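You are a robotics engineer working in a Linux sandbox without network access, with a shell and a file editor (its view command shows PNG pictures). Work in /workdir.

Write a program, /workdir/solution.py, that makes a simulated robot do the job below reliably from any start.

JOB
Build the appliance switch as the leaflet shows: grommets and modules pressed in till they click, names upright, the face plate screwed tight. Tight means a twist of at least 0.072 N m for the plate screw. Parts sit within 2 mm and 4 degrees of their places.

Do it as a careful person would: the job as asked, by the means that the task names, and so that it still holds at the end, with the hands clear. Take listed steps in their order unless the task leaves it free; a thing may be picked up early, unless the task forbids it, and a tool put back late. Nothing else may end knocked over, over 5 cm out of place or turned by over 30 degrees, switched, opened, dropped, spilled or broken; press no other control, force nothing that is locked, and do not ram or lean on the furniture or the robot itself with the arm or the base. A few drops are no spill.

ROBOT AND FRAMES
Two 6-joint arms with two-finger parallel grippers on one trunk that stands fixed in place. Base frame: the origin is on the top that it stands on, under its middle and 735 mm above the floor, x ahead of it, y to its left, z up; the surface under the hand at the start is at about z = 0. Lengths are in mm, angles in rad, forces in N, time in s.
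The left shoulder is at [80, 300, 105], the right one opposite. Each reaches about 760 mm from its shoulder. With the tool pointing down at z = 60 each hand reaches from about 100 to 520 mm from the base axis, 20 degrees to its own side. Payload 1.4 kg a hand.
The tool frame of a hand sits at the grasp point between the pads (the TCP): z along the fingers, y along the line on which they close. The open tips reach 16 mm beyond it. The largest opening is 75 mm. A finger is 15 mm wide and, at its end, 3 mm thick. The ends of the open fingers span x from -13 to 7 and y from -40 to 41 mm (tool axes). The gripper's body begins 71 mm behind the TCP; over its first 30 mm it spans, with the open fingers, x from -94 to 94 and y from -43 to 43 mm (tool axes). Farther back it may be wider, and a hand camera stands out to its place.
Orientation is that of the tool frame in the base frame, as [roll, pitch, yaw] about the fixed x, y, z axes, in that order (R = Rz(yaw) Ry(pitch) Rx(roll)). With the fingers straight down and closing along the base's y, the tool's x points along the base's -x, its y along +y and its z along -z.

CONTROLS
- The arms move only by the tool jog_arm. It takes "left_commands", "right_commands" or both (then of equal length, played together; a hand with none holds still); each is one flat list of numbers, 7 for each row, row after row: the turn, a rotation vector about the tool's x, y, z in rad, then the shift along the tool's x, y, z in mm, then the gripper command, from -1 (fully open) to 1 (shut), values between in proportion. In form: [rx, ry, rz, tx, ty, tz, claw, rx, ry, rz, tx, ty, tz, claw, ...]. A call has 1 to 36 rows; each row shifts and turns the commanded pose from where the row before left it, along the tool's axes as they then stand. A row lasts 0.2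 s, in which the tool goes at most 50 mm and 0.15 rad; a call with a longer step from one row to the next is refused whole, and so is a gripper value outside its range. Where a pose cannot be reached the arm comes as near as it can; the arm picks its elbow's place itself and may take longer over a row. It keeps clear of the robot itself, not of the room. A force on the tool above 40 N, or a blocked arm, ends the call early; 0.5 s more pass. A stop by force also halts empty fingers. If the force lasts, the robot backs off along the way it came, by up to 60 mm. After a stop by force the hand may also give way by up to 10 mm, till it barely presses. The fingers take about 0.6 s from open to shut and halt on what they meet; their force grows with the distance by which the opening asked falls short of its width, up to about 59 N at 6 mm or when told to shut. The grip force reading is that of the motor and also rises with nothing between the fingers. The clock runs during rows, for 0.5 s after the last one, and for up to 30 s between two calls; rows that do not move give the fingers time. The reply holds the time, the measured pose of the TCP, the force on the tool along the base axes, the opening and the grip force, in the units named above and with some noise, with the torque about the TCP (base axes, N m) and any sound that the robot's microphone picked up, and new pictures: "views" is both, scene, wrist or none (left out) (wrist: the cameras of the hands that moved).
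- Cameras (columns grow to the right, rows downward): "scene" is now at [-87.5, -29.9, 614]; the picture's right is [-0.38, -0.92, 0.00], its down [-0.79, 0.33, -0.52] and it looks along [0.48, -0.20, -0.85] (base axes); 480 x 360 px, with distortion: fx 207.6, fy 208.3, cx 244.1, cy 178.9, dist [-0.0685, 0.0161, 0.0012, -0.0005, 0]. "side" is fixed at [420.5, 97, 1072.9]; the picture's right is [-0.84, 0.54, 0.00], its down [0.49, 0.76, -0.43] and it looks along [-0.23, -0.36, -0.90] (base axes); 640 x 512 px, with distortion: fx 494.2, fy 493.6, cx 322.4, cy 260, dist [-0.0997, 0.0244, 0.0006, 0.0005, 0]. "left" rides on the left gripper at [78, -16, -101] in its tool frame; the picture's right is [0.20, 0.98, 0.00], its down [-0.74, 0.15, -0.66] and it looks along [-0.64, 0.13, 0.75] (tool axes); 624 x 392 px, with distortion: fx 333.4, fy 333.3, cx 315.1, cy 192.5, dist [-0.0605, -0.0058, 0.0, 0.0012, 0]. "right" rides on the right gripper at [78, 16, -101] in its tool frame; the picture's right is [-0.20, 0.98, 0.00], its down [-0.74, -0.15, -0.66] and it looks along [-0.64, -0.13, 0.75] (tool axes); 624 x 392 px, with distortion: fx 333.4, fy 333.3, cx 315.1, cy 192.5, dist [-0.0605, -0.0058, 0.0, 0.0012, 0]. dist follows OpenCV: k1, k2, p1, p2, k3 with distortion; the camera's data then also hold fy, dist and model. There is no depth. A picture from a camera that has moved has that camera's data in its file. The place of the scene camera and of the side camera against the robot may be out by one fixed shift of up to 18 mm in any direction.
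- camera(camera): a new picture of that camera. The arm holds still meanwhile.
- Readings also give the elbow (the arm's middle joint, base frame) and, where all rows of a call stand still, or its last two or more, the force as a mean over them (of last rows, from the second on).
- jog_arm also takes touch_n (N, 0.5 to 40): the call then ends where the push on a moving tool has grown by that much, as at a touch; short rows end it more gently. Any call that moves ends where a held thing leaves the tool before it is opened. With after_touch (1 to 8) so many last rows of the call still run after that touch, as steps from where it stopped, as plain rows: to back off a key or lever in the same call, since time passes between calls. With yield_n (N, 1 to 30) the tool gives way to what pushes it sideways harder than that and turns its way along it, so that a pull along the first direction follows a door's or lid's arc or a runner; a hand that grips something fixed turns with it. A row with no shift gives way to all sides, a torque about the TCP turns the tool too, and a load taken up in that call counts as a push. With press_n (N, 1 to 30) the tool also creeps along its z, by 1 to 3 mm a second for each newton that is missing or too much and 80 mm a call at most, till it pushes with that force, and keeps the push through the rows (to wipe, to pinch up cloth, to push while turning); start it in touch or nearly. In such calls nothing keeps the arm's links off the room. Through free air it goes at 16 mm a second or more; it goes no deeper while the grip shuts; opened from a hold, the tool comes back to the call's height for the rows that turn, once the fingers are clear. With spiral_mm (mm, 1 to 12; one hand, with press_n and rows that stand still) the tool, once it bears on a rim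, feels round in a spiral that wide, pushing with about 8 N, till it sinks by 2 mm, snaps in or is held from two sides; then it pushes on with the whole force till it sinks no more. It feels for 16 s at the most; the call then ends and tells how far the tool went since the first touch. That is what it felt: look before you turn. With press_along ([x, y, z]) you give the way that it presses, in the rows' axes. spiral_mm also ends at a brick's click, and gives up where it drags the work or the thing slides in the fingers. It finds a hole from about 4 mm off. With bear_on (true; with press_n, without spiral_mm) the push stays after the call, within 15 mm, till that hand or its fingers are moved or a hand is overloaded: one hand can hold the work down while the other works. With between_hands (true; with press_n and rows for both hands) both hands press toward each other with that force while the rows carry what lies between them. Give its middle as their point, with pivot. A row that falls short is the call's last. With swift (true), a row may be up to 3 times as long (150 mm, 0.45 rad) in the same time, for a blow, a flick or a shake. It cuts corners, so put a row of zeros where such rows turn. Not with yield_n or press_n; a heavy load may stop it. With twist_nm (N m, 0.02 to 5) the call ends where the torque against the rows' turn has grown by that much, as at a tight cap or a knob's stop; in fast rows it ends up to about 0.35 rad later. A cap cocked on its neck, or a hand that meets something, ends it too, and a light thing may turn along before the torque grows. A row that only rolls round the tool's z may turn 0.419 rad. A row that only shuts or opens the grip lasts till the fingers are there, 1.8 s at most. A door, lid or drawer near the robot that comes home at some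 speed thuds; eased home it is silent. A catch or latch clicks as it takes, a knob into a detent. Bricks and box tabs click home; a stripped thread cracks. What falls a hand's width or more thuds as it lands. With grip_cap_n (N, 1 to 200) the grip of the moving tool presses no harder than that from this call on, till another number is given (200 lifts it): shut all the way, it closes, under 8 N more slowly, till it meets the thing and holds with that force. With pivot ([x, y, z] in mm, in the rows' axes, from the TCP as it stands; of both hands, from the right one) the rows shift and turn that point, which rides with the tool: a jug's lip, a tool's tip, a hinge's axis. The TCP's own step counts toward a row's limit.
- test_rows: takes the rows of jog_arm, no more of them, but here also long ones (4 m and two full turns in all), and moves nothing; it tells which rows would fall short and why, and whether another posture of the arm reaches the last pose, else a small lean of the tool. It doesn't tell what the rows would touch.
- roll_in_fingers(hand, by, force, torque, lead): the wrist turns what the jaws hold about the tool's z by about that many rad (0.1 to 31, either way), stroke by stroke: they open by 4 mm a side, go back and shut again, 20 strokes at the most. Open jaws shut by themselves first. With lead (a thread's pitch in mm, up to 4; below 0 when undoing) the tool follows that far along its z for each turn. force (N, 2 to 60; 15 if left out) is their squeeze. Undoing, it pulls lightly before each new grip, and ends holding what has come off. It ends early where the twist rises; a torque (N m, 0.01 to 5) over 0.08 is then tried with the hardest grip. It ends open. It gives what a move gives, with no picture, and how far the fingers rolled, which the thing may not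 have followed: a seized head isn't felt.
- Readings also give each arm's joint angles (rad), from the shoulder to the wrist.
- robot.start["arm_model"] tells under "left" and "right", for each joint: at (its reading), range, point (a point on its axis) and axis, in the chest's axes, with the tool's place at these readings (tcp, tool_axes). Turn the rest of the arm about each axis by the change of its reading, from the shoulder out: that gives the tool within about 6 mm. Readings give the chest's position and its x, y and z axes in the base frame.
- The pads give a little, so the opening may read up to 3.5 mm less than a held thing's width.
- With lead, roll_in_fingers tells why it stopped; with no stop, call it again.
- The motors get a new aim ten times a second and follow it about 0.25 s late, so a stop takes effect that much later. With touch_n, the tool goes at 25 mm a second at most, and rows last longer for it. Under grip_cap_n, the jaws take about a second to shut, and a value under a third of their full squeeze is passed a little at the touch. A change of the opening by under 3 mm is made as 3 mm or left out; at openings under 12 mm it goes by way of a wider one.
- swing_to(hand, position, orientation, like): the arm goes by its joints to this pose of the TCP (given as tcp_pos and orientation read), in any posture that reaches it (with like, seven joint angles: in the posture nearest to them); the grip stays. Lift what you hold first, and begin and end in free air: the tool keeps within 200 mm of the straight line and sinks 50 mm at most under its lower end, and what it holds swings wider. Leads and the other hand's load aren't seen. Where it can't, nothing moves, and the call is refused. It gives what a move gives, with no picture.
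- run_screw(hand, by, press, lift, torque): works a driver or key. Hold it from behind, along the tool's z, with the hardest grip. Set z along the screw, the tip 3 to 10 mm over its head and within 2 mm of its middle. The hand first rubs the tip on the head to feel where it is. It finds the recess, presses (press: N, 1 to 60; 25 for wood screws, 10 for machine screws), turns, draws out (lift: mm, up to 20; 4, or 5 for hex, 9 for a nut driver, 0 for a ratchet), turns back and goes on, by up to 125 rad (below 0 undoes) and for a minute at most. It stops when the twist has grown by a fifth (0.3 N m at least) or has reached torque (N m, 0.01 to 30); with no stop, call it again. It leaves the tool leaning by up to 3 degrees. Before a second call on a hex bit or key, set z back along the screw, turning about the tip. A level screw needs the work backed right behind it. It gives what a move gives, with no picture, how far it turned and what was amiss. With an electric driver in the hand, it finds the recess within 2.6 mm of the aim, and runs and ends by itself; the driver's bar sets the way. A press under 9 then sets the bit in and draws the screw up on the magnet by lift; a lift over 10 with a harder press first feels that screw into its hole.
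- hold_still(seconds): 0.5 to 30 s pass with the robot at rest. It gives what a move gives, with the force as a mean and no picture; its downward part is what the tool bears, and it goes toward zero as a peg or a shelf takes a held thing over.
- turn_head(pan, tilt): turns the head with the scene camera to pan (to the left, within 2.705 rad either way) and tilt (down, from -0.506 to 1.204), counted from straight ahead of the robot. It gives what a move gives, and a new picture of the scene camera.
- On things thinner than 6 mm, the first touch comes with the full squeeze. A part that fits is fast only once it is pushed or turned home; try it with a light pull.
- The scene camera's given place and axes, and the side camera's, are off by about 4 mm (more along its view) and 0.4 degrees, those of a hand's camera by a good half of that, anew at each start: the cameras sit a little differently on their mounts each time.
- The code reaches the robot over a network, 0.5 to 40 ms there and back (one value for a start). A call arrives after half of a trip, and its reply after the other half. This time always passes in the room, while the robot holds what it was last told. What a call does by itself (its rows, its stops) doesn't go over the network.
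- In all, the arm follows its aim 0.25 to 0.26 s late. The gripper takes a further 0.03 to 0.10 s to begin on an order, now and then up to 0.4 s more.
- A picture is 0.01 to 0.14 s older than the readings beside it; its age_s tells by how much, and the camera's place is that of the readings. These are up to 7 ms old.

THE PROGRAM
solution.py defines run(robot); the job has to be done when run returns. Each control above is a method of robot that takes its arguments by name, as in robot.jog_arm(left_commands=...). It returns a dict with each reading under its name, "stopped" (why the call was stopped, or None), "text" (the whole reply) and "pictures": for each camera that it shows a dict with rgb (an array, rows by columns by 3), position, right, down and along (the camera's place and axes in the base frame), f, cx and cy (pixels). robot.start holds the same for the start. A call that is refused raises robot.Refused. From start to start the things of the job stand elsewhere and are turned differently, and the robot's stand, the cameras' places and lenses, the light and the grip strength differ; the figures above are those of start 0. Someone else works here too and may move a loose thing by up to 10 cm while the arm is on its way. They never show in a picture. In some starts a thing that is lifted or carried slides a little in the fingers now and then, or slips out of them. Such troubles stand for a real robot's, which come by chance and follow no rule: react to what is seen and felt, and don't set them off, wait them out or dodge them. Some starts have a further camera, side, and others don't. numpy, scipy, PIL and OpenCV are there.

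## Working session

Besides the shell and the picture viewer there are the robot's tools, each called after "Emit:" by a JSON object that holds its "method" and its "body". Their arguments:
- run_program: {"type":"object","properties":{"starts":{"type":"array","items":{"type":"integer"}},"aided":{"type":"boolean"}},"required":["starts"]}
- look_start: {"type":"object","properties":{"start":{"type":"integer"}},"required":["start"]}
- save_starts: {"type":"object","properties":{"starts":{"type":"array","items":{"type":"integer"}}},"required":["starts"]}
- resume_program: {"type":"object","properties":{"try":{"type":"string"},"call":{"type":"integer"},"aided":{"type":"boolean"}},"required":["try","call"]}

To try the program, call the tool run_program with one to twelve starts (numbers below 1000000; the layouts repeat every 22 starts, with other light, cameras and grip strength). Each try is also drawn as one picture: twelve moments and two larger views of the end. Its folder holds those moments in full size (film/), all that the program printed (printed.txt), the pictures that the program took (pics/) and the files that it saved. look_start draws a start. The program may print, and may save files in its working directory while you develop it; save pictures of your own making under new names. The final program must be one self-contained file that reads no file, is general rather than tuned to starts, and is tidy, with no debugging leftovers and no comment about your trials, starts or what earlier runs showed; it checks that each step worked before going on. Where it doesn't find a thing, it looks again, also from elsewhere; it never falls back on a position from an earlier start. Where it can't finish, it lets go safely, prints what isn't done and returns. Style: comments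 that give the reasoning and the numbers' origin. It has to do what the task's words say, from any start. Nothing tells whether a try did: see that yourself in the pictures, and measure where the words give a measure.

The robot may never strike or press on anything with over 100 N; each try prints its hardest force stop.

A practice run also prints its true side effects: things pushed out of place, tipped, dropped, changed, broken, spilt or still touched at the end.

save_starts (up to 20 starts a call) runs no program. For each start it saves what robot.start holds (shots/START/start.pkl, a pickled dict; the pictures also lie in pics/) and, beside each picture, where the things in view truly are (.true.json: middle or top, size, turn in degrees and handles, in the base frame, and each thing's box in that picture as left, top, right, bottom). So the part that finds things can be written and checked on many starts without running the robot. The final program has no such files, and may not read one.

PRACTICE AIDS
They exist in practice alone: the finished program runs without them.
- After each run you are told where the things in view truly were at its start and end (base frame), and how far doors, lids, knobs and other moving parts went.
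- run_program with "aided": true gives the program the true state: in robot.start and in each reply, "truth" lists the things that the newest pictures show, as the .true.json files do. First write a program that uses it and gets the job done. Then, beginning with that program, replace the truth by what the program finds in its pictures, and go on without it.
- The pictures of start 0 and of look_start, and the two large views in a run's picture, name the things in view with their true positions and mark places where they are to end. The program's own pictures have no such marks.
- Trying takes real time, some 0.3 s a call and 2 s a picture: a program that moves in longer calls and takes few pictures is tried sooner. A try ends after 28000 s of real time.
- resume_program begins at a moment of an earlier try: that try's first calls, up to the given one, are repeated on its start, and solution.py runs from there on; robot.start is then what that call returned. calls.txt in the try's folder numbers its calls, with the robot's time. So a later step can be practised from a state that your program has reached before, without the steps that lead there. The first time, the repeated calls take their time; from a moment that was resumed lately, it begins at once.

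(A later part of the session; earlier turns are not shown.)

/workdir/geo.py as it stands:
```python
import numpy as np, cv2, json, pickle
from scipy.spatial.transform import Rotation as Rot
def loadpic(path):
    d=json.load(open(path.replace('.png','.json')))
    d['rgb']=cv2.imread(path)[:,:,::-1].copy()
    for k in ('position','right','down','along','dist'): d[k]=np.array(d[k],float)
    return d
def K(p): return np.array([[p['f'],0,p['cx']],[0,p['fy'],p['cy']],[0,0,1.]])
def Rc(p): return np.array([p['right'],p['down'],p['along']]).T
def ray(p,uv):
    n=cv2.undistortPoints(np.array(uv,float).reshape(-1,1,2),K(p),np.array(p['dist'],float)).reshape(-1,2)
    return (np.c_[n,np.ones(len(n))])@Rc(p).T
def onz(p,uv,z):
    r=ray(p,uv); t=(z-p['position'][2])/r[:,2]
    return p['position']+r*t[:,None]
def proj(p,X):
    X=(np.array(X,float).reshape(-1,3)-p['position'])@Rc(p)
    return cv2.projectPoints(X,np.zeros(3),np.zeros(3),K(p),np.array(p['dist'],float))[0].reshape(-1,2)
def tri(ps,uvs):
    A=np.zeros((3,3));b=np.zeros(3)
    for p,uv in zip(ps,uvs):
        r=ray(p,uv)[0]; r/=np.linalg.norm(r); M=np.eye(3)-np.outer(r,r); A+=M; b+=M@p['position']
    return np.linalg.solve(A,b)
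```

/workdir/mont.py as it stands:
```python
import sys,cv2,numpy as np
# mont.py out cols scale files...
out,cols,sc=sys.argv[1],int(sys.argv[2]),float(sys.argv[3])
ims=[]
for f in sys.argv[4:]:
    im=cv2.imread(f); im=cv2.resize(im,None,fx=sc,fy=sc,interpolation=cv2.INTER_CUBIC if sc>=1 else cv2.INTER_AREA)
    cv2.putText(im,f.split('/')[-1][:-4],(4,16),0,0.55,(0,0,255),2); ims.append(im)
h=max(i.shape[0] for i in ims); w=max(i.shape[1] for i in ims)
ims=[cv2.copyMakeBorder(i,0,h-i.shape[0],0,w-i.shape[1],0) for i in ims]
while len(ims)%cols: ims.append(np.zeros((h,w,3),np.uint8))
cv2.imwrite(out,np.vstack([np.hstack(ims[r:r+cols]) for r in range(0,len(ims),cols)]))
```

```bash
cd /workdir; ls runs; ls runs/005_start0; cat runs/005_start0/printed.txt
```

```text
003_start9
004_start0
005_start0
calls.txt
film
film.png
log.pkl
pics
printed.txt
solution.py
 cmd [ 220. -520.  160.] err [ 2.  -7.6 -1.4] [-0.2 -0.2 -0.1] dq [-13.  20. -19.  -8.   0. -11.] None [3.7, -7.0, 3.4] []
 cmd [ 290. -300.  150.] err [-5.3  1.1  2.4] [ 0.5  0.7 -0.1] dq [-2. -8.  3. 17. -9.  0.] None [-5.6, 0.1, -2.7] []
[2, 0, 0] cmd [ 292. -300.  150.] err [-4.8  1.   1.7] [ 0.5  0.6 -0.1] dq [-2. -8.  4. 15. -9. -2.] None [-5.6, 0.2, -3.7] []
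[2, 0, 0] cmd [ 294. -300.  150.] err [-4.9  0.6  1.9] [ 0.5  0.6 -0.1] dq [-3. -9.  5. 13. -9. -2.] None [-4.9, -0.5, -3.1] []
[2, 0, 0] cmd [ 296. -300.  150.] err [-4.1  0.3  0.9] [ 0.5  0.6 -0.2] dq [-5. -7.  5. 12. -9. -2.] None [-7.1, 0.4, -4.6] []
[2, 0, 0] cmd [ 298. -300.  150.] err [-4.8  1.3 -0.3] [0.5 0.6 0. ] dq [-2. -9. 13.  8. -9.  0.] None [-3.6, -0.9, -1.6] []
[2, 0, 0] cmd [ 300. -300.  150.] err [-4.7  1.2  0.2] [ 0.5  0.6 -0.1] dq [-2. -8. 11.  7. -9.  0.] None [-4.5, 0.1, -2.3] []
[2, 0, 0] cmd [ 302. -300.  150.] err [-4.5  0.9  0.4] [ 0.5  0.5 -0.1] dq [ -2. -11.  12.   7.  -9.   0.] None [-5.0, -0.3, -2.9] []
[2, 0, 0] cmd [ 304. -300.  150.] err [-4.5  0.7  0.4] [ 0.5  0.5 -0.1] dq [ -3. -11.  11.   6.  -9.  -2.] None [-3.7, 0.2, -3.0] []
[2, 0, 0] cmd [ 306. -300.  150.] err [-4.1  0.3  0.5] [ 0.5  0.4 -0.2] dq [ -3. -10.  11.   6.  -9.  -2.] None [-3.7, 0.6, -2.1] []
[2, 0, 0] cmd [ 308. -300.  150.] err [-5.1  0.6 -0.2] [ 0.5  0.5 -0.2] dq [ -3. -13.  16.   3.  -9.  -2.] None [-3.6, -1.2, -2.1] []
[2, 0, 0] cmd [ 310. -300.  150.] err [-4.2  0.9  0. ] [ 0.5  0.4 -0.1] dq [-2. -9. 13.  5. -9.  0.] None [-4.0, -1.3, -2.4] []
[-2, 0, 0] cmd [ 308. -300.  150.] err [-2.2  0.4  0.1] [ 0.5  0.4 -0.2] dq [-3. -4.  5.  5. -9. -2.] None [-0.6, 0.9, -0.9] []
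[-2, 0, 0] cmd [ 306. -300.  150.] err [-0.3  0.6  0.1] [ 0.5  0.4 -0.1] dq [-3.  4. -3.  4. -9. -2.] None [1.2, 0.6, 1.4] []
[-2, 0, 0] cmd [ 304. -300.  150.] err [ 0.2  0.4 -1. ] [ 0.5  0.7 -0.1] dq [-3. 12. -5.  4. -9. -2.] None [4.8, -0.6, 2.0] []
[-2, 0, 0] cmd [ 302. -300.  150.] err [ 0.4  0.7 -0.7] [ 0.5  0.6 -0.1] dq [-3. 10. -6.  7. -9. -2.] None [4.3, -0.4, 2.8] []
[-2, 0, 0] cmd [ 300. -300.  150.] err [-0.1  0.8 -0.6] [ 0.5  0.6 -0.1] dq [-2. 10. -5.  5. -9. -2.] None [4.5, -0.9, 2.1] []
[-2, 0, 0] cmd [ 298. -300.  150.] err [ 0.7  1.  -0.3] [0.5 0.6 0. ] dq [-2. 12. -9.  8. -9.  0.] None [4.8, -0.1, 1.6] []
[-2, 0, 0] cmd [ 296. -300.  150.] err [ 0.1  0.9 -1.2] [ 0.5  0.7 -0.1] dq [-2. 11. -5.  6. -9. -2.] None [4.5, -0.1, 2.2] []
[-2, 0, 0] cmd [ 294. -300.  150.] err [1.  1.1 0.1] [ 0.5  0.5 -0.1] dq [-2. 12. -9.  6. -9. -2.] None [4.3, -0.4, 2.0] []
[-2, 0, 0] cmd [ 292. -300.  150.] err [0.1 0.6 0.4] [ 0.5  0.4 -0.1] dq [-3.  6. -6.  6. -9. -2.] None [4.3, -0.1, 3.3] []
[-2, 0, 0] cmd [ 290. -300.  150.] err [-0.1  0.7 -0.3] [ 0.5  0.6 -0.1] dq [-3.  9. -6.  6. -9. -2.] None [4.1, -0.5, 2.1] []
[0, 2, 0] cmd [ 290. -298.  150.] err [-0.2  0.1 -0.1] [ 0.5  0.5 -0.1] dq [-5.  7. -6.  6. -9. -4.] None [3.6, -0.7, 1.3] []
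[0, 2, 0] cmd [ 290. -296.  150.] err [-0.2 -0.6 -0.3] [ 0.5  0.6 -0.1] dq [-7.  7. -6.  6. -9. -5.] None [2.9, -1.8, 1.3] []
[0, 2, 0] cmd [ 290. -294.  150.] err [-0.2  0.  -0.1] [ 0.5  0.6 -0.1] dq [-6.  7. -6.  6. -9. -6.] None [2.4, -0.7, 1.1] []
[0, 2, 0] cmd [ 290. -292.  150.] err [-0.3 -0.8 -0.1] [ 0.5  0.6 -0.1] dq [-8.  7. -5.  6. -9. -6.] None [1.3, -0.5, 0.8] []
[0, 2, 0] cmd [ 290. -290.  150.] err [-0.6 -0.4 -0.3] [ 0.5  0.6 -0.1] dq [-6.  6. -5.  6. -9. -6.] None [-1.0, -1.4, -0.5] []
[0, 2, 0] cmd [ 290. -288.  150.] err [-0.3  0.1 -0.2] [0.5 0.6 0. ] dq [-5.  6. -5.  6. -9. -6.] None [2.0, -1.4, 0.4] []
[0, 2, 0] cmd [ 290. -286.  150.] err [-0.7  0.6 -0.2] [ 0.5  0.6 -0.1] dq [-4.  6. -4.  6. -9. -2.] None [-0.5, -1.8, -0.6] []
[0, 2, 0] cmd [ 290. -284.  150.] err [-0.7  0.4 -0.2] [ 0.5  0.6 -0.1] dq [-4.  5. -2.  6. -9. -2.] None [2.4, -1.5, 0.4] []
[0, 2, 0] cmd [ 290. -282.  150.] err [-1.   0.3 -0.3] [0.5 0.6 0. ] dq [-4.  5. -2.  6. -9. -4.] None [1.8, -1.5, 0.5] []
[0, 2, 0] cmd [ 290. -280.  150.] err [-1.   0.3 -0.2] [0.5 0.6 0. ] dq [-5.  4. -1.  6. -9. -5.] None [1.7, -1.4, 0.0] []
[0, -2, 0] cmd [ 290. -282.  150.] err [-0.9  1.4 -0.3] [ 0.5  0.6 -0.2] dq [-0.  5. -2.  6. -9.  3.] None [0.8, 0.2, -0.7] []
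[0, -2, 0] cmd [ 290. -284.  150.] err [-0.9  2.8 -0.2] [ 0.5  0.6 -0.2] dq [ 5.  5. -4.  6. -9.  8.] None [0.1, 1.4, 0.1] []
[0, -2, 0] cmd [ 290. -286.  150.] err [-0.6  3.1 -0.1] [ 0.5  0.6 -0.1] dq [ 7.  6. -4.  6. -9.  8.] None [0.8, 2.2, 0.1] []
[0, -2, 0] cmd [ 290. -288.  150.] err [-0.7  3.2  0. ] [ 0.5  0.6 -0.2] dq [ 6.  6. -5.  6. -9.  8.] None [-0.3, 1.3, -0.8] []
[0, -2, 0] cmd [ 290. -290.  150.] err [-0.3  3.  -0.1] [ 0.5  0.5 -0.2] dq [ 6.  6. -5.  6. -9.  9.] None [1.4, 1.0, 0.1] []
[0, -2, 0] cmd [ 290. -292.  150.] err [-0.4  2.6 -0.2] [ 0.5  0.5 -0.2] dq [ 4.  7. -3.  5. -9.  8.] None [1.8, 1.5, 1.0] []
[0, -2, 0] cmd [ 290. -294.  150.] err [-0.2  2.3 -0.2] [ 0.5  0.5 -0.1] dq [ 2.  7. -4.  5. -9.  6.] None [2.0, 0.8, 1.3] []
[0, -2, 0] cmd [ 290. -296.  150.] err [-0.5  1.9  0.1] [ 0.5  0.6 -0.2] dq [ 2.  7. -6.  6. -9.  5.] None [2.3, 1.3, -0.8] []
[0, -2, 0] cmd [ 290. -298.  150.] err [-0.1  1.7 -0.3] [ 0.5  0.5 -0.2] dq [ 2.  7. -4.  5. -9.  5.] None [2.4, 1.2, 0.5] []
[0, -2, 0] cmd [ 290. -300.  150.] err [ 0.   2.  -0.2] [ 0.5  0.5 -0.2] dq [ 2.  7. -4.  5. -9.  3.] None [2.8, 1.2, 0.8] []
[0, 0, -2] cmd [ 290. -300.  148.] err [0.4 2.  0.4] [ 0.5  0.4 -0.2] dq [ 2.  8. -8.  7. -9.  5.] None [2.8, 0.7, 1.7] []
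[0, 0, -2] cmd [ 290. -300.  146.] err [-0.1  2.   1. ] [ 0.5  0.5 -0.2] dq [  2.   8. -10.  10.  -9.   5.] None [2.4, 0.8, 1.4] []
[0, 0, -2] cmd [ 290. -300.  144.] err [0.2 1.9 0.7] [ 0.5  0.5 -0.2] dq [  2.   9. -10.   9.  -9.   3.] None [2.5, 0.8, 1.5] []
[0, 0, -2] cmd [ 290. -300.  142.] err [-0.6  1.8  0.4] [ 0.5  0.7 -0.2] dq [ 2.  9. -8. 12. -9.  5.] None [3.3, -0.1, 1.7] []
[0, 0, -2] cmd [ 290. -300.  140.] err [-0.5  1.8  0.6] [ 0.5  0.7 -0.2] dq [ 2.  8. -7. 12. -9.  3.] None [6.1, 1.0, 3.2] []
[0, 0, -2] cmd [ 290. -300.  138.] err [-0.4  1.8  0.3] [ 0.5  0.7 -0.2] dq [ 2.  9. -8. 11. -9.  3.] None [3.0, 0.9, 2.0] []
[0, 0, -2] cmd [ 290. -300.  136.] err [-0.3  1.7  0.4] [ 0.5  0.7 -0.2] dq [ 2.  9. -8. 12. -9.  3.] None [2.5, 1.1, 2.1] []
[0, 0, -2] cmd [ 290. -300.  134.] err [0.  1.9 0.7] [ 0.5  0.6 -0.2] dq [  0.   9. -10.  11.  -9.   3.] None [3.7, 0.6, 2.0] []
[0, 0, -2] cmd [ 290. -300.  132.] err [-0.1  1.7  1. ] [ 0.5  0.6 -0.2] dq [  0.   9. -11.  12.  -9.   3.] None [3.1, 0.6, 1.3] []
[0, 0, -2] cmd [ 290. -300.  130.] err [-0.5  1.7  0.5] [ 0.5  0.7 -0.2] dq [  2.   9. -10.  11.  -9.   3.] None [3.8, 0.9, 1.1] []
[0, 0, 2] cmd [ 290. -300.  132.] err [-0.6  1.9 -1.4] [ 0.5  0.7 -0.1] dq [ 2.  9. -2.  5. -9.  3.] None [1.7, 1.2, 0.1] []
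[0, 0, 2] cmd [ 290. -300.  134.] err [-0.8  2.1 -3.2] [ 0.5  0.8 -0.1] dq [ 2.  9.  6. -3. -9.  3.] None [1.7, -0.8, -1.1] []
[0, 0, 2] cmd [ 290. -300.  136.] err [-0.6  1.7 -4.6] [ 0.5  0.7 -0.1] dq [ 0.  9. 13. -7. -9.  3.] None [-0.6, 1.4, -1.4] []
[0, 0, 2] cmd [ 290. -300.  138.] err [ 0.9  1.6 -4.6] [ 0.5  0.4 -0.1] dq [  2.   9.  12. -14.  -9.   3.] None [3.5, 0.4, -0.6] []
[0, 0, 2] cmd [ 290. -300.  140.] err [ 0.5  1.8 -5.6] [ 0.5  0.5 -0.1] dq [  2.   8.  15. -16.  -9.   3.] None [-0.1, 1.0, -2.2] []
[0, 0, 2] cmd [ 290. -300.  142.] err [ 1.1  1.9 -4.6] [ 0.5  0.3 -0.1] dq [  2.   8.  13. -16.  -9.   3.] None [3.2, -1.1, -0.7] []
[0, 0, 2] cmd [ 290. -300.  144.] err [ 1.4  1.7 -3.9] [ 0.5  0.2 -0.1] dq [  2.   8.  10. -13.  -9.   3.] None [-1.9, 0.1, -1.9] []
[0, 0, 2] cmd [ 290. -300.  146.] err [ 1.2  1.8 -4. ] [ 0.5  0.2 -0.1] dq [  2.   7.  11. -14.  -9.   3.] None [-1.4, 0.6, -3.2] []
[0, 0, 2] cmd [ 290. -300.  148.] err [ 0.4  1.8 -3.9] [ 0.5  0.3 -0.1] dq [  0.   7.   9. -10.  -9.   2.] None [-3.4, 1.1, -3.7] []
[0, 0, 2] cmd [ 290. -300.  150.] err [ 1.4  1.7 -3.9] [ 0.5  0.1 -0.1] dq [  0.   6.  10. -15.  -9.   2.] None [-0.6, 1.2, -2.5] []
box cmd [ 300. -300.  110.] err [-0.7  1.5  4.7] [ 0.5 -0.5 -0.1] dq [  0. -12.  -8.  11.  -9.   2.] None [2.3, 0.5, 2.9] []
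box cmd [ 260. -300.  110.] err [2.7 2.2 0.5] [0.5 0.4 0. ] dq [  3.  16. -15.   4.  -9.   3.] None [5.6, 0.4, 2.4] []
box cmd [ 330. -300.  100.] err [-7.9  2.7 -0.1] [0.5 0.5 0.1] dq [  5. -21.  26.   3.  -9.   3.] None [-7.9, 0.0, -2.9] []
box cmd [ 320. -250.  120.] err [ 2.9 -0.2 -2.5] [ 0.2 -0.  -0.1] dq [ -3.  11.  -1. -10.  -4.  -2.] None [-0.9, -1.5, -1.9] []
box cmd [ 350. -240.  120.] err [ 0.1  0.7 -0.4] [ 0.2 -0.3  0.7] dq [  2.  -2.   5.  -8.  -4. -12.] None [0.2, 0.4, 0.1] []
box cmd [ 380. -260.  120.] err [-2.2  2.1  0.7] [-0.1 -0.4  0.4] dq [  9. -13.  12.  -6.   2.   1.] None [-4.0, 0.4, -2.2] []
box cmd [ 320. -350.  120.] err [ 0.2 -0.8 -1.5] [-0.1  0.9 -0.7] dq [-3. 16. -9.  9.  3.  9.] None [3.7, -0.6, 2.0] []
box cmd [ 350. -355.  120.] err [-2.4 -0.6 -0.3] [-0.2  0.4 -0.7] dq [-1.  0.  3.  6.  3. 11.] None [-2.3, -1.5, 0.4] []
box cmd [ 380. -340.  120.] err [-4.3 -2.   0.2] [-0.1  0.2 -0.7] dq [ -5. -10.  11.   3.   2.   7.] None [-4.0, -1.2, -2.1] []
box cmd [ 300. -300.  130.] err [ 5.1  1.6 -1.8] [ 0.  -0.1  0.4] dq [  5.  18. -11.  -9.   0.   0.] None [3.2, 0.6, 0.9] []
parts cmd [ 300. -100.  130.] err [ 1.1 -2.1  3.5] [ 0.8 -0.6 -0.1] dq [ -9. -15.   6.  -6.  -5.  -7.] None [-6.7, -5.0, -3.6] []
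parts cmd [320. -90.  80.] err [-0.1 -0.8  8.8] [ 0.7 -0.4 -0.2] dq [ -4. -17. -12.  16.  -5.  -0.] None [0.4, 0.9, 2.5] []
parts cmd [200. -70. 100.] err [ 2.2  3.1 -1.5] [ 0.6  0.1 -0.2] dq [ -4.   8.  -3. -11.  -7.  -2.] None [4.8, 3.5, 1.5] []
parts cmd [200. -70.  60.] err [-1.5  0.5  3.8] [ 0.8 -0.  -0.1] dq [ -1. -15.   2.   2.  -9.   3.] None [0.3, 0.3, 3.6] []
parts cmd [150. -60. 100.] err [-1.8 -1.2 -3.8] [-0.1  0.6 -0.1] dq [ -2.   1.  14. -11.  -9.  -0.] None [1.0, -1.1, -3.2] []
parts cmd [ 220. -110.   70.] err [-2.5  0.7  0.8] [-0.   0.5 -0.2] dq [ 3.  2. -2.  7. -7.  7.] None [-2.6, -0.2, -0.6] []
parts cmd [ 340. -140.   80.] err [-2.   1.4 -1.2] [ 0.7 -0.5 -0.1] dq [  5. -16.  24. -22.  -4.   6.] None [-6.6, -4.4, -2.9] []
parts cmd [ 300. -200.  140.] err [ 4.   4.  -1.4] [ 0.1 -0.3  0.8] dq [  9.  16. -12.  -8.  -2.  -5.] None [6.9, 3.6, 2.2] []
parts cmd [ 300. -440.  120.] err [-5.8  2.7  0.2] [-0.2  0.6  0.2] dq [  4. -17.  21.   3.   7.   1.] None [-5.4, 5.3, -1.6] []
parts cmd [ 320. -464.   60.] err [-0.5 -0.5  6.6] [-0.7 -0.3  0.1] dq [  3. -16.  -6.  10.   9.   1.] None [-1.2, 1.4, 1.6] []
parts cmd [ 310. -525.   70.] err [0.  0.4 2.6] [-1.  -0.4  0.1] dq [  5. -17.  15. -13.   9.   4.] None [-4.6, 4.5, -2.1] []
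parts cmd [ 440. -465.   80.] err [-0.2 -2.4  2.9] [-0.7 -0.8  0.2] dq [ -3. -18.  16. -15.   7.  -6.] None [-11.6, 4.1, -3.8] []
parts cmd [ 460. -465.   65.] err [ 2.1 -3.   0.6] [-0.7 -0.8  0.2] dq [ -2.  -7.  10. -21.   7.  -5.] None [-6.2, 2.4, -0.5] []
parts cmd [ 380. -520.  130.] err [ -1.5   2.5 -10. ] [0.9 0.2 0.3] dq [  0. -10.  61. -38. -11.  -5.] None [-0.9, 0.0, -1.8] []
 cmd [ 300. -500.  160.] err [ 0.2  1.8 -2.5] [ 0.8  0.2 -0.1] dq [ 0.  5.  7.  0. -7.  2.] None [4.9, -3.0, 3.2] []
driver cmd [ 340. -540.  200.] err [0.2 1.1 0.2] [ 0.3  0.6 -0. ] dq [  5.   9. -16.  18.   5.   1.] None [4.7, -3.3, 3.5] []
driver cmd [ 350. -560.  140.] err [ 1.8 -0.8 -0.6] [ 0.4  0.7 -0.5] dq [  5.  16. -20.  19.  11.   5.] None [3.4, -2.0, 3.5] []
driver cmd [ 340. -600.  180.] err [1.4 1.3 3.9] [-0.5 -0.3 -0.7] dq [ 10. -12.   3.  -8.  16.  15.] None [-1.8, 6.5, -5.1] []
driver cmd [ 390. -510.  180.] err [-0.1 -0.3  1. ] [-0.2 -0.7  0.3] dq [ -4. -11.  13. -17.  -6.  -5.] None [-0.3, -1.7, 0.0] []
```

```bash
cd /workdir; python3 -c "
import pickle
L=pickle.load(open('runs/005_start0/log.pkl','rb'))
n=0
for i,d in enumerate(L):
    if d['pics']:
        n+=1
        if d['tag'] in('box','parts','driver'): print(i,n,d['tag'],d['cp'],end=' | ')
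print([t for t in L[-1]['truth'] if 'driver' in t['name']])
"; ls runs/005_start0/pics | grep right.png | tr '\n' ' '
```

```text
62 26 box [ 300. -300.  110.] | 63 27 box [ 260. -300.  110.] | 64 28 box [ 330. -300.  100.] | 65 29 box [ 320. -250.  120.] | 66 30 box [ 350. -240.  120.] | 67 31 box [ 380. -260.  120.] | 68 32 box [ 320. -350.  120.] | 69 33 box [ 350. -355.  120.] | 70 34 box [ 380. -340.  120.] | 71 35 box [ 300. -300.  130.] | 72 36 parts [ 300. -100.  130.] | 73 37 parts [320. -90.  80.] | 74 38 parts [200. -70. 100.] | 75 39 parts [200. -70.  60.] | 76 40 parts [150. -60. 100.] | 77 41 parts [ 220. -110.   70.] | 78 42 parts [ 340. -140.   80.] | 79 43 parts [ 300. -200.  140.] | 80 44 parts [ 300. -440.  120.] | 81 45 parts [ 320. -464.   60.] | 82 46 parts [ 310. -525.   70.] | 83 47 parts [ 440. -465.   80.] | 84 48 parts [ 460. -465.   65.] | 85 49 parts [ 380. -520.  130.] | 87 50 driver [ 340. -540.  200.] | 88 51 driver [ 350. -560.  140.] | 89 52 driver [ 340. -600.  180.] | 90 53 driver [ 390. -510.  180.] | [{'name': 'electric cross screwdriver', 'centre': [441.0, -627.0, 159.0], 'size': [42.0, 42.0, 134.0], 'yaw': -53.0, 'tilt': 2, 'foot_top_z': [91.0, 227.0]}]
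000_right.png 002_right.png 003_right.png 007_right.png 010_right.png 014_right.png 015_right.png 018_right.png 022_right.png 025_right.png 026_right.png 030_right.png 033_right.png 036_right.png 038_right.png 041_right.png 044_right.png 048_right.png 049_right.png 052_right.png 056_right.png 059_right.png 060_right.png 064_right.png 067_right.png 071_right.png 072_right.png 073_right.png 074_right.png 075_right.png 077_right.png 078_right.png 079_right.png 081_right.png 082_right.png 083_right.png 085_right.png 086_right.png 087_right.png 088_right.png 090_right.png 091_right.png 092_right.png 094_right.png 095_right.png 097_right.png 098_right.png 099_right.png 100_right.png 101_right.png 104_right.png 105_right.png 106_right.png 108_right.png 
```

```bash
cd /workdir; python3 mont.py v/a.png 3 1 runs/005_start0/pics/{072,073,074,075,077,078,079,081,082}_right.png;  python3 mont.py v/b.png 3 1 runs/005_start0/pics/{085,086,087,088,091,092,097,098,100}_right.png; python3 mont.py v/c.png 2 1.4 runs/005_start0/pics/{104,105,106,108}_right.png
```

```text
(no output)
```

View /workdir/v/a.png

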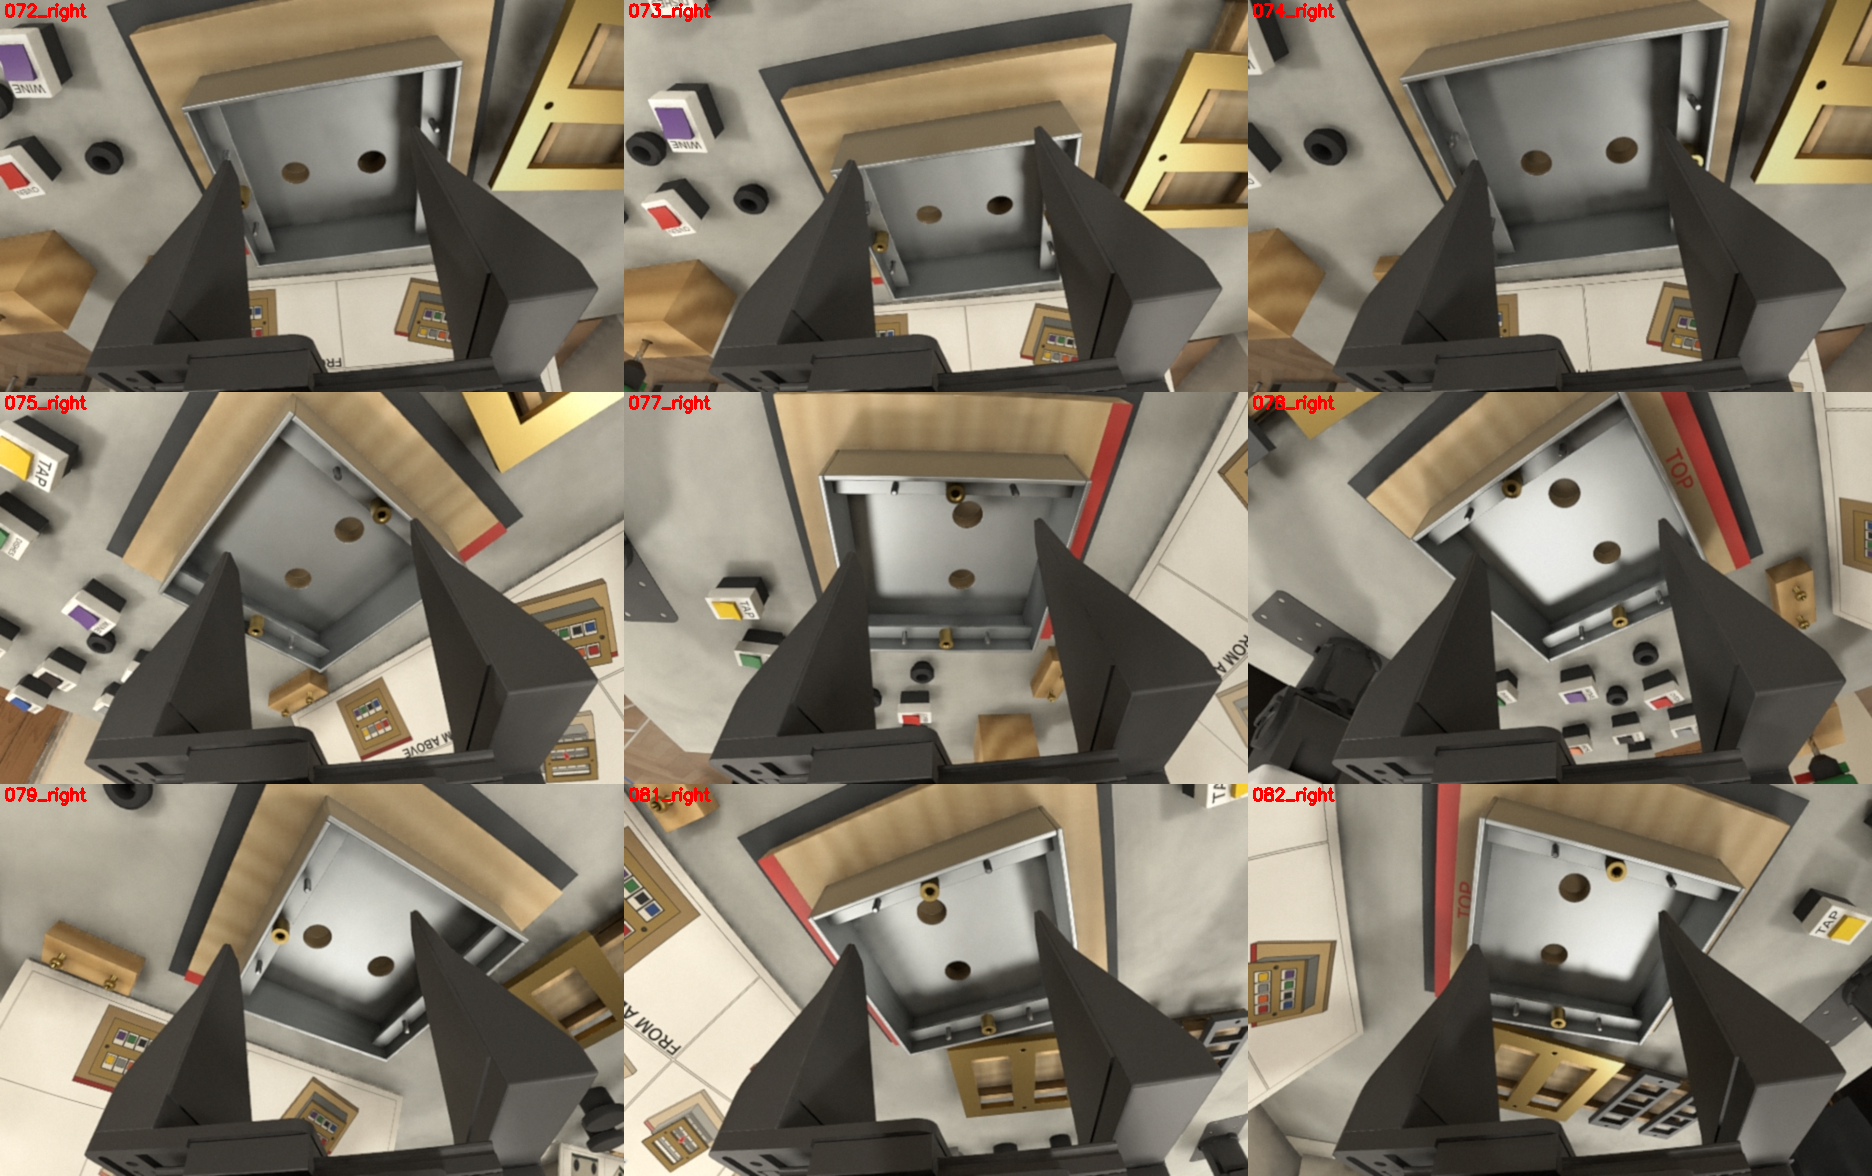

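View /workdir/v/b.png

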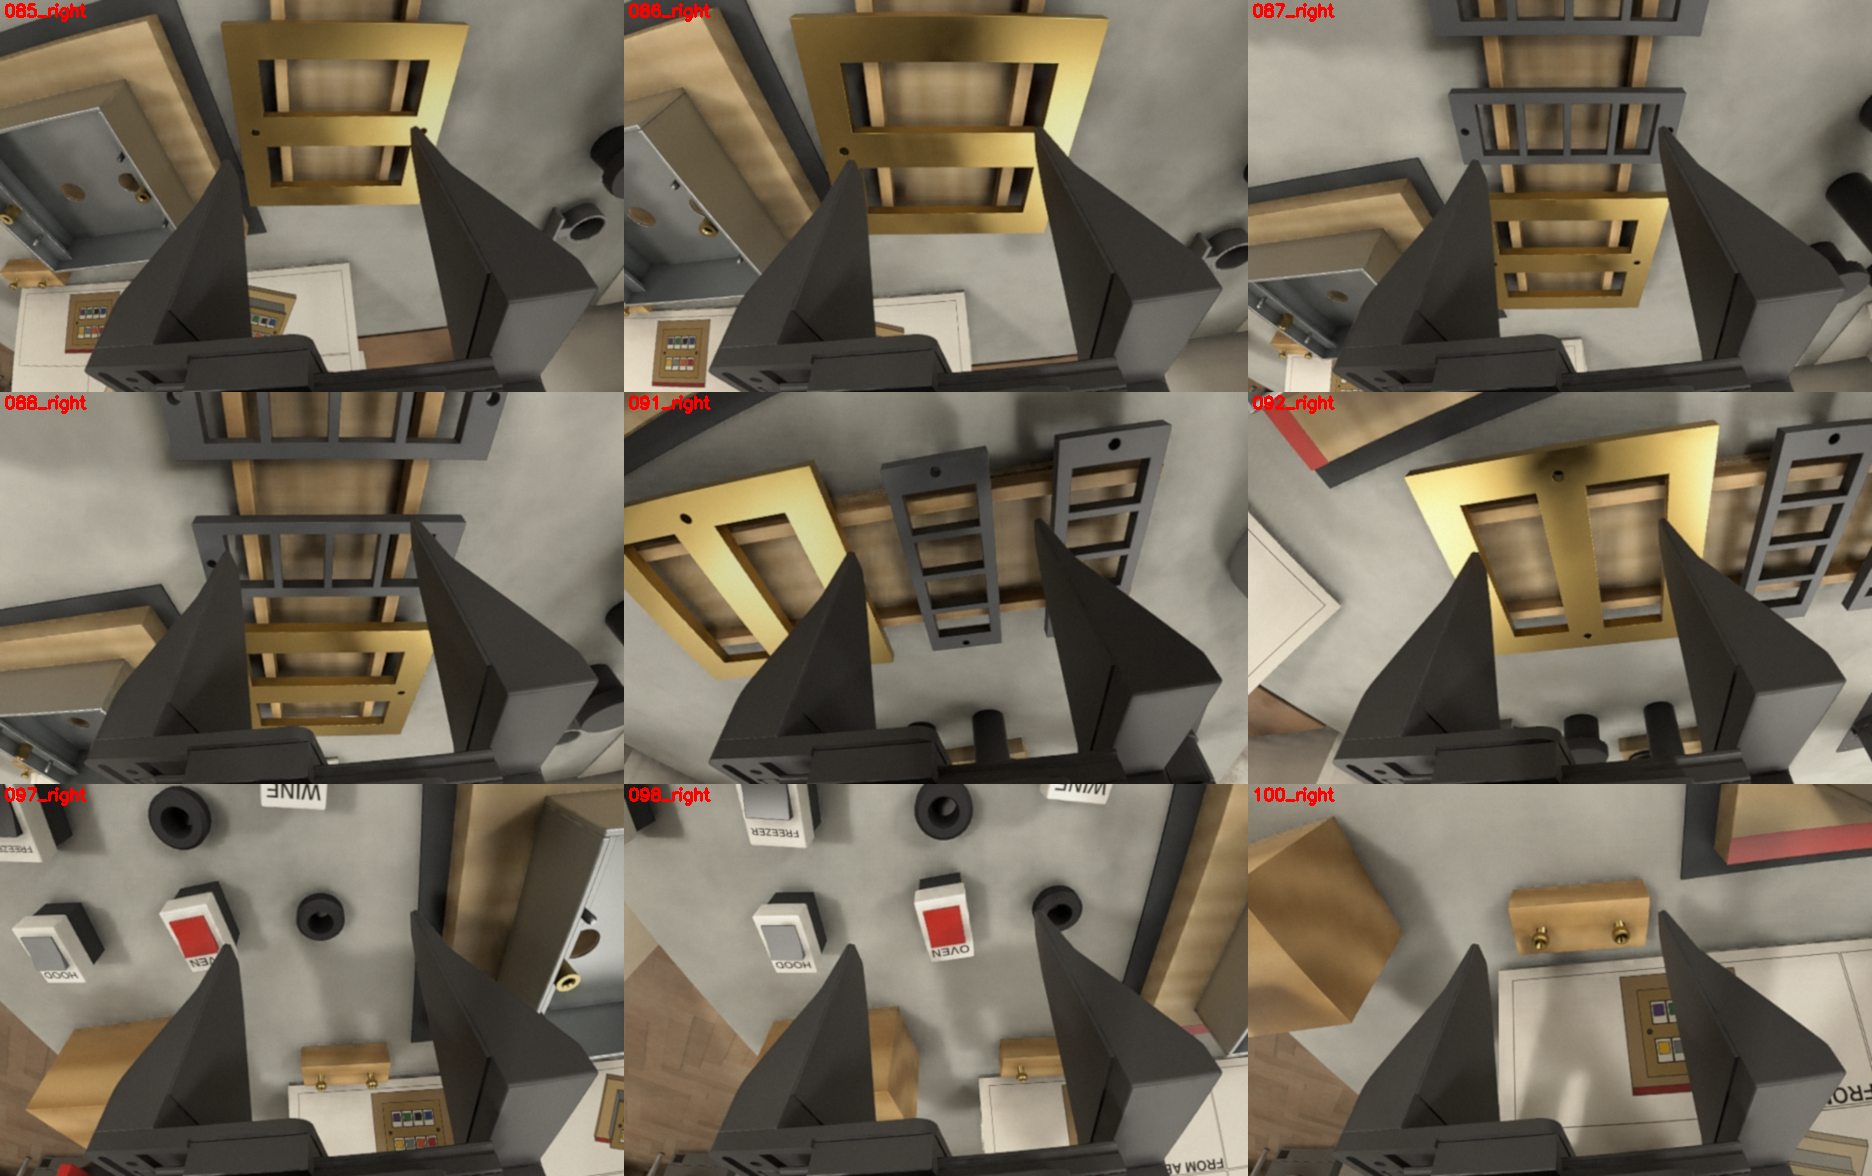

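View /workdir/v/c.png

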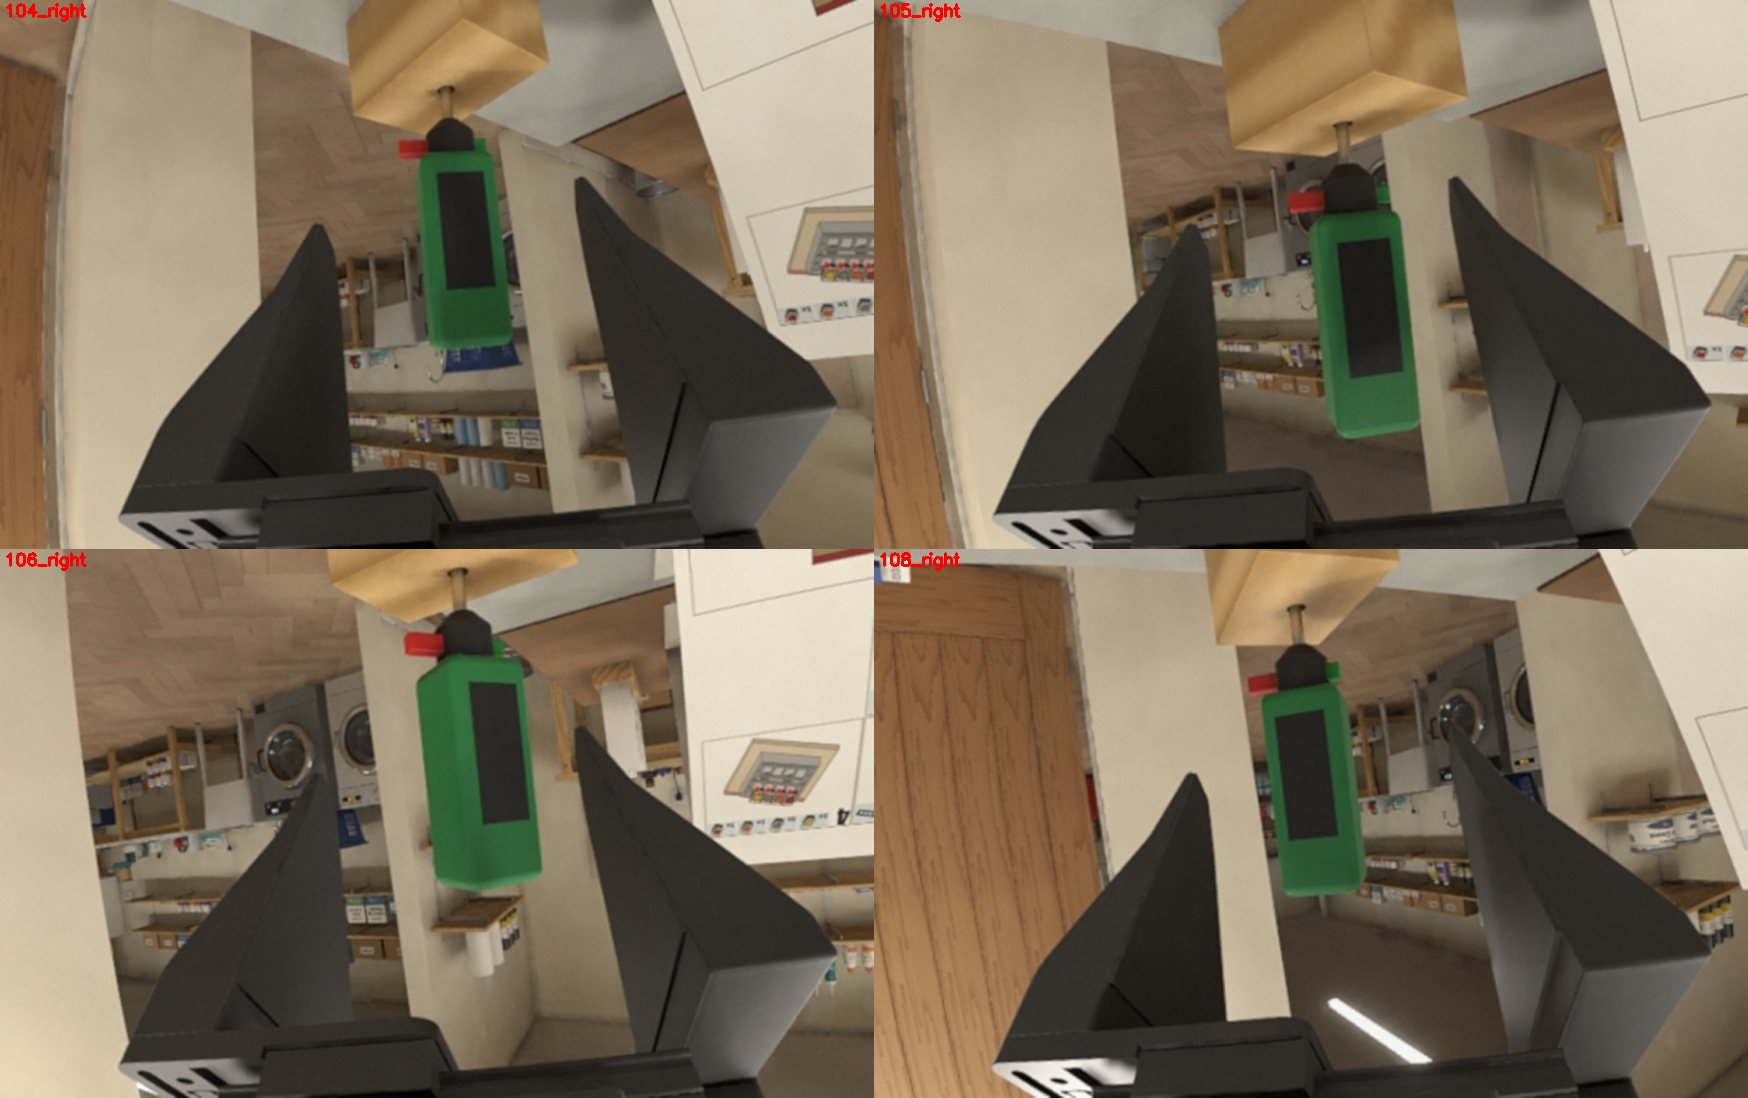

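```bash
cd /workdir; cat > crop.py <<'E'
import sys,cv2,numpy as np
# crop.py out scale cols file:x0,y0,x1,y1 ...
out,sc,cols=sys.argv[1],float(sys.argv[2]),int(sys.argv[3])
ims=[]
for a in sys.argv[4:]:
    f,b=a.split(':'); x0,y0,x1,y1=map(int,b.split(','))
    im=cv2.resize(cv2.imread(f)[y0:y1,x0:x1],None,fx=sc,fy=sc,interpolation=cv2.INTER_CUBIC)
    for x in range((x0+19)//20*20,x1,20):
        X=int((x-x0+.5)*sc); cv2.line(im,(X,0),(X,8),(0,255,255),1); cv2.putText(im,str(x),(X-12,20),0,0.4,(0,255,255),1)
    for y in range((y0+19)//20*20,y1,20):
        Y=int((y-y0+.5)*sc); cv2.line(im,(0,Y),(8,Y),(0,255,255),1); cv2.putText(im,str(y),(10,Y+4),0,0.4,(0,255,255),1)
    ims.append(im)
h=max(i.shape[0] for i in ims); w=max(i.shape[1] for i in ims)
ims=[cv2.copyMakeBorder(i,0,h-i.shape[0],0,w-i.shape[1],0) for i in ims]
while len(ims)%cols: ims.append(np.zeros((h,w,3),np.uint8))
cv2.imwrite(out,np.vstack([np.hstack(ims[r:r+cols]) for r in range(0,len(ims),cols)]))
E
python3 crop.py v/a.png 4 1 runs/005_start0/pics/077_right.png:130,0,530,280
```

```text
(no output)
```

View /workdir/v/a.png

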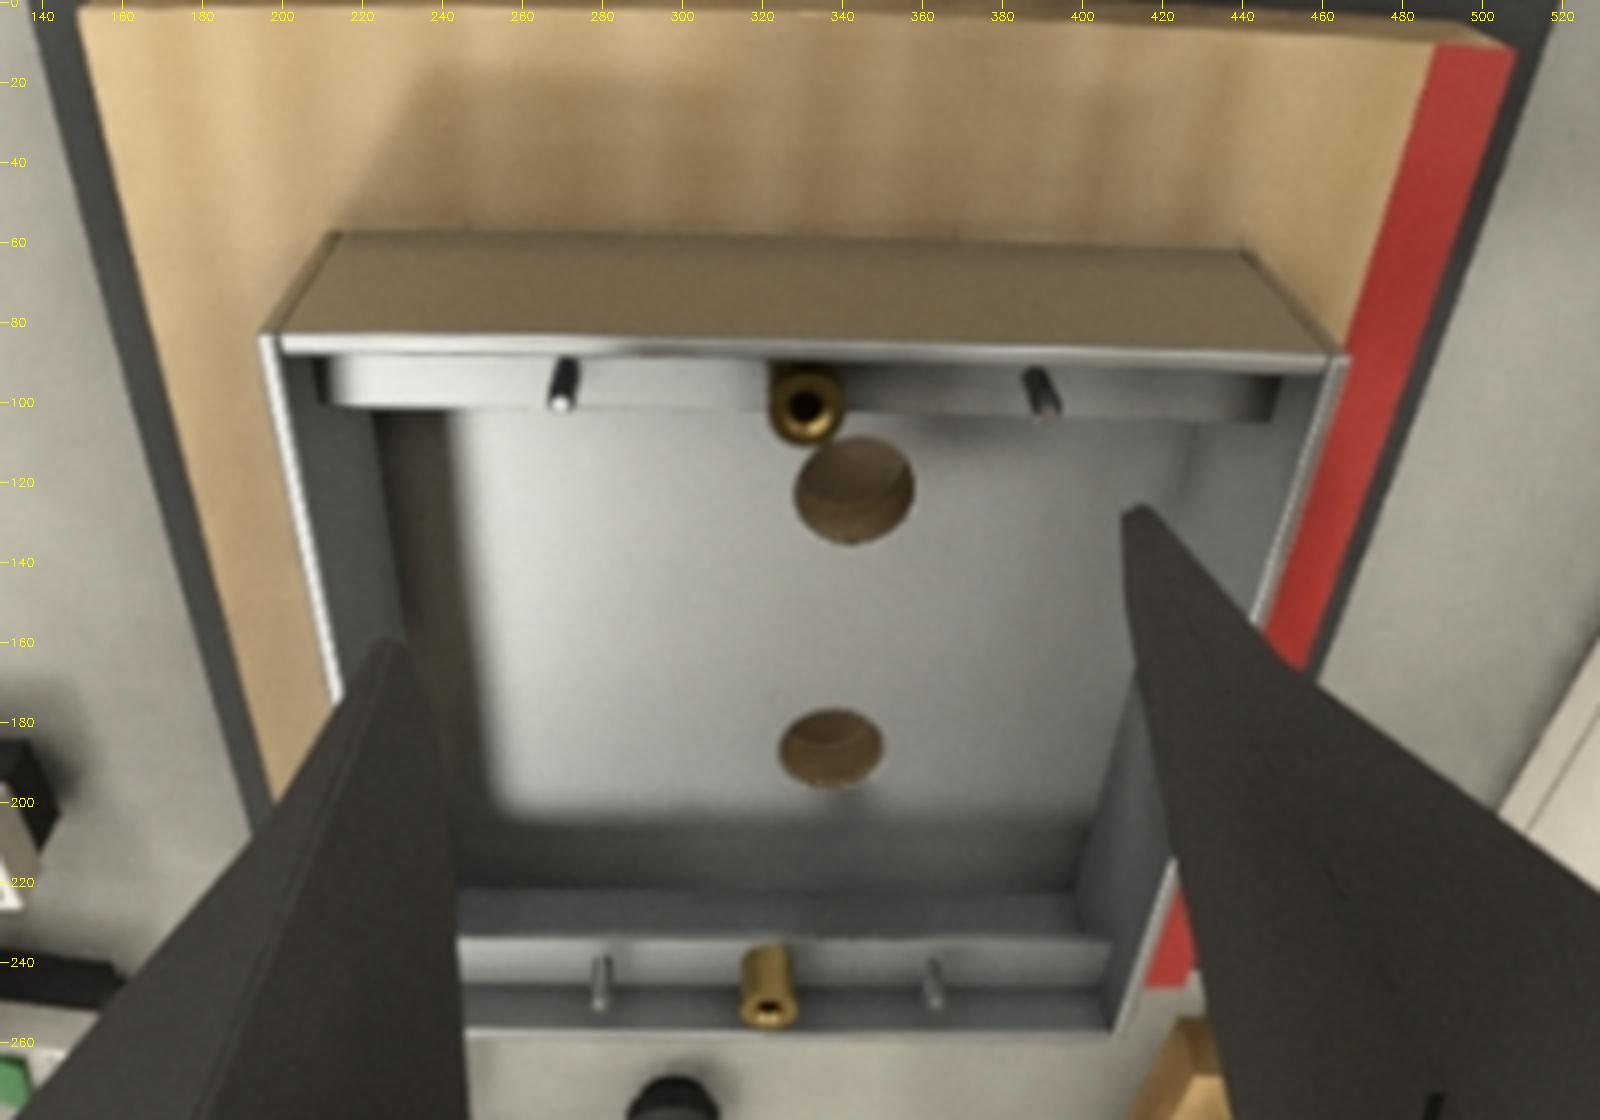

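```bash
cd /workdir; cat > ba0.py <<'E'
from geo import *
from scipy.optimize import least_squares
p=loadpic('runs/005_start0/pics/077_right.png')
C=np.array([355,-295,0.])
names=['W','H','zb','px','py','pz','qy','qz','hx','hy','hz','sx','ly','lz']
x0=[68,58,14,31,60,58,60,60,0,30,16,88,53,46]
def pts(d):
    W,H,zb,px,py,pz,qy,qz,hx,hy,hz,sx,ly,lz=d
    return [((-W,W,H),(194.3,83.3)),((W,W,H),(467,88.5)),((W,-W,H),(408,257.5)),((-W,W,zb),(212,57)),((W,W,zb),(442,62)),
    ((-100,100,zb),(149,2)),((100,100,zb),(508.5,12)),((100,-100,zb),(426,246)),((sx,100,zb),(488.5,10.5)),((100,100,2),(495.5,5.5)),
    ((-px,py,pz),(269.8,100.5)),((px,py,pz),(391.5,102.5)),((-px,-py,pz),(279.5,250.5)),((px,-py,pz),(363.5,250.5)),
    ((0,qy,qz),(331,101)),((0,-qy,qz),(321.7,251.5)),((hx,hy,hz),(343,122)),((hx,-hy,hz),(337.3,186.5)),((W-2,ly,lz),(448,105)),((W-2,-ly,lz),(407.5,235)),((-W+2,ly,lz),(209,100.5))]
def cam(x):
    q=dict(p); R=Rot.from_rotvec(x[:3]).as_matrix()@Rc(p); q['right'],q['down'],q['along']=R.T; q['position']=p['position']+x[3:6]; return q
def res(x):
    P=pts(x[6:]); return (proj(cam(x),np.array([a for a,b in P])+C)-np.array([b for a,b in P])).ravel()
r=least_squares(res,np.r_[np.zeros(6),x0])
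print(np.degrees(r.x[:3]).round(2),r.x[3:6].round(1),dict(zip(names,r.x[6:].round(1).tolist())),r.fun.round(1))
E
python3 ba0.py; python3 crop.py v/a.png 4 1 runs/005_start0/pics/091_right.png:200,10,580,280
```

```text
[ 0.14 -0.38  2.54] [-8.5  2.1  0.3] {'W': 69.5, 'H': 57.6, 'zb': 18.8, 'px': 31.9, 'py': 60.6, 'pz': 57.8, 'qy': 61.0, 'qz': 58.4, 'hx': 11.8, 'hy': 28.2, 'hz': 20.5, 'sx': 88.2, 'ly': 54.8, 'lz': 46.6} [ 0.3 -0.4 -1.2  0.3  1.6  0.5  0.1  0.   0.7  0.5 -0.5 -0.2 -0.2  0.
 -0.7 -0.7 -0.   0.1  0.  -0.   0.  -0.2  0.   0.2  0.1 -0.3  0.1  0.3
  0.1  0.   0.1 -0.   0.1  0.  -0.1 -0.  -0.4  0.1  0.5 -0.  -0.4 -0.2]
```

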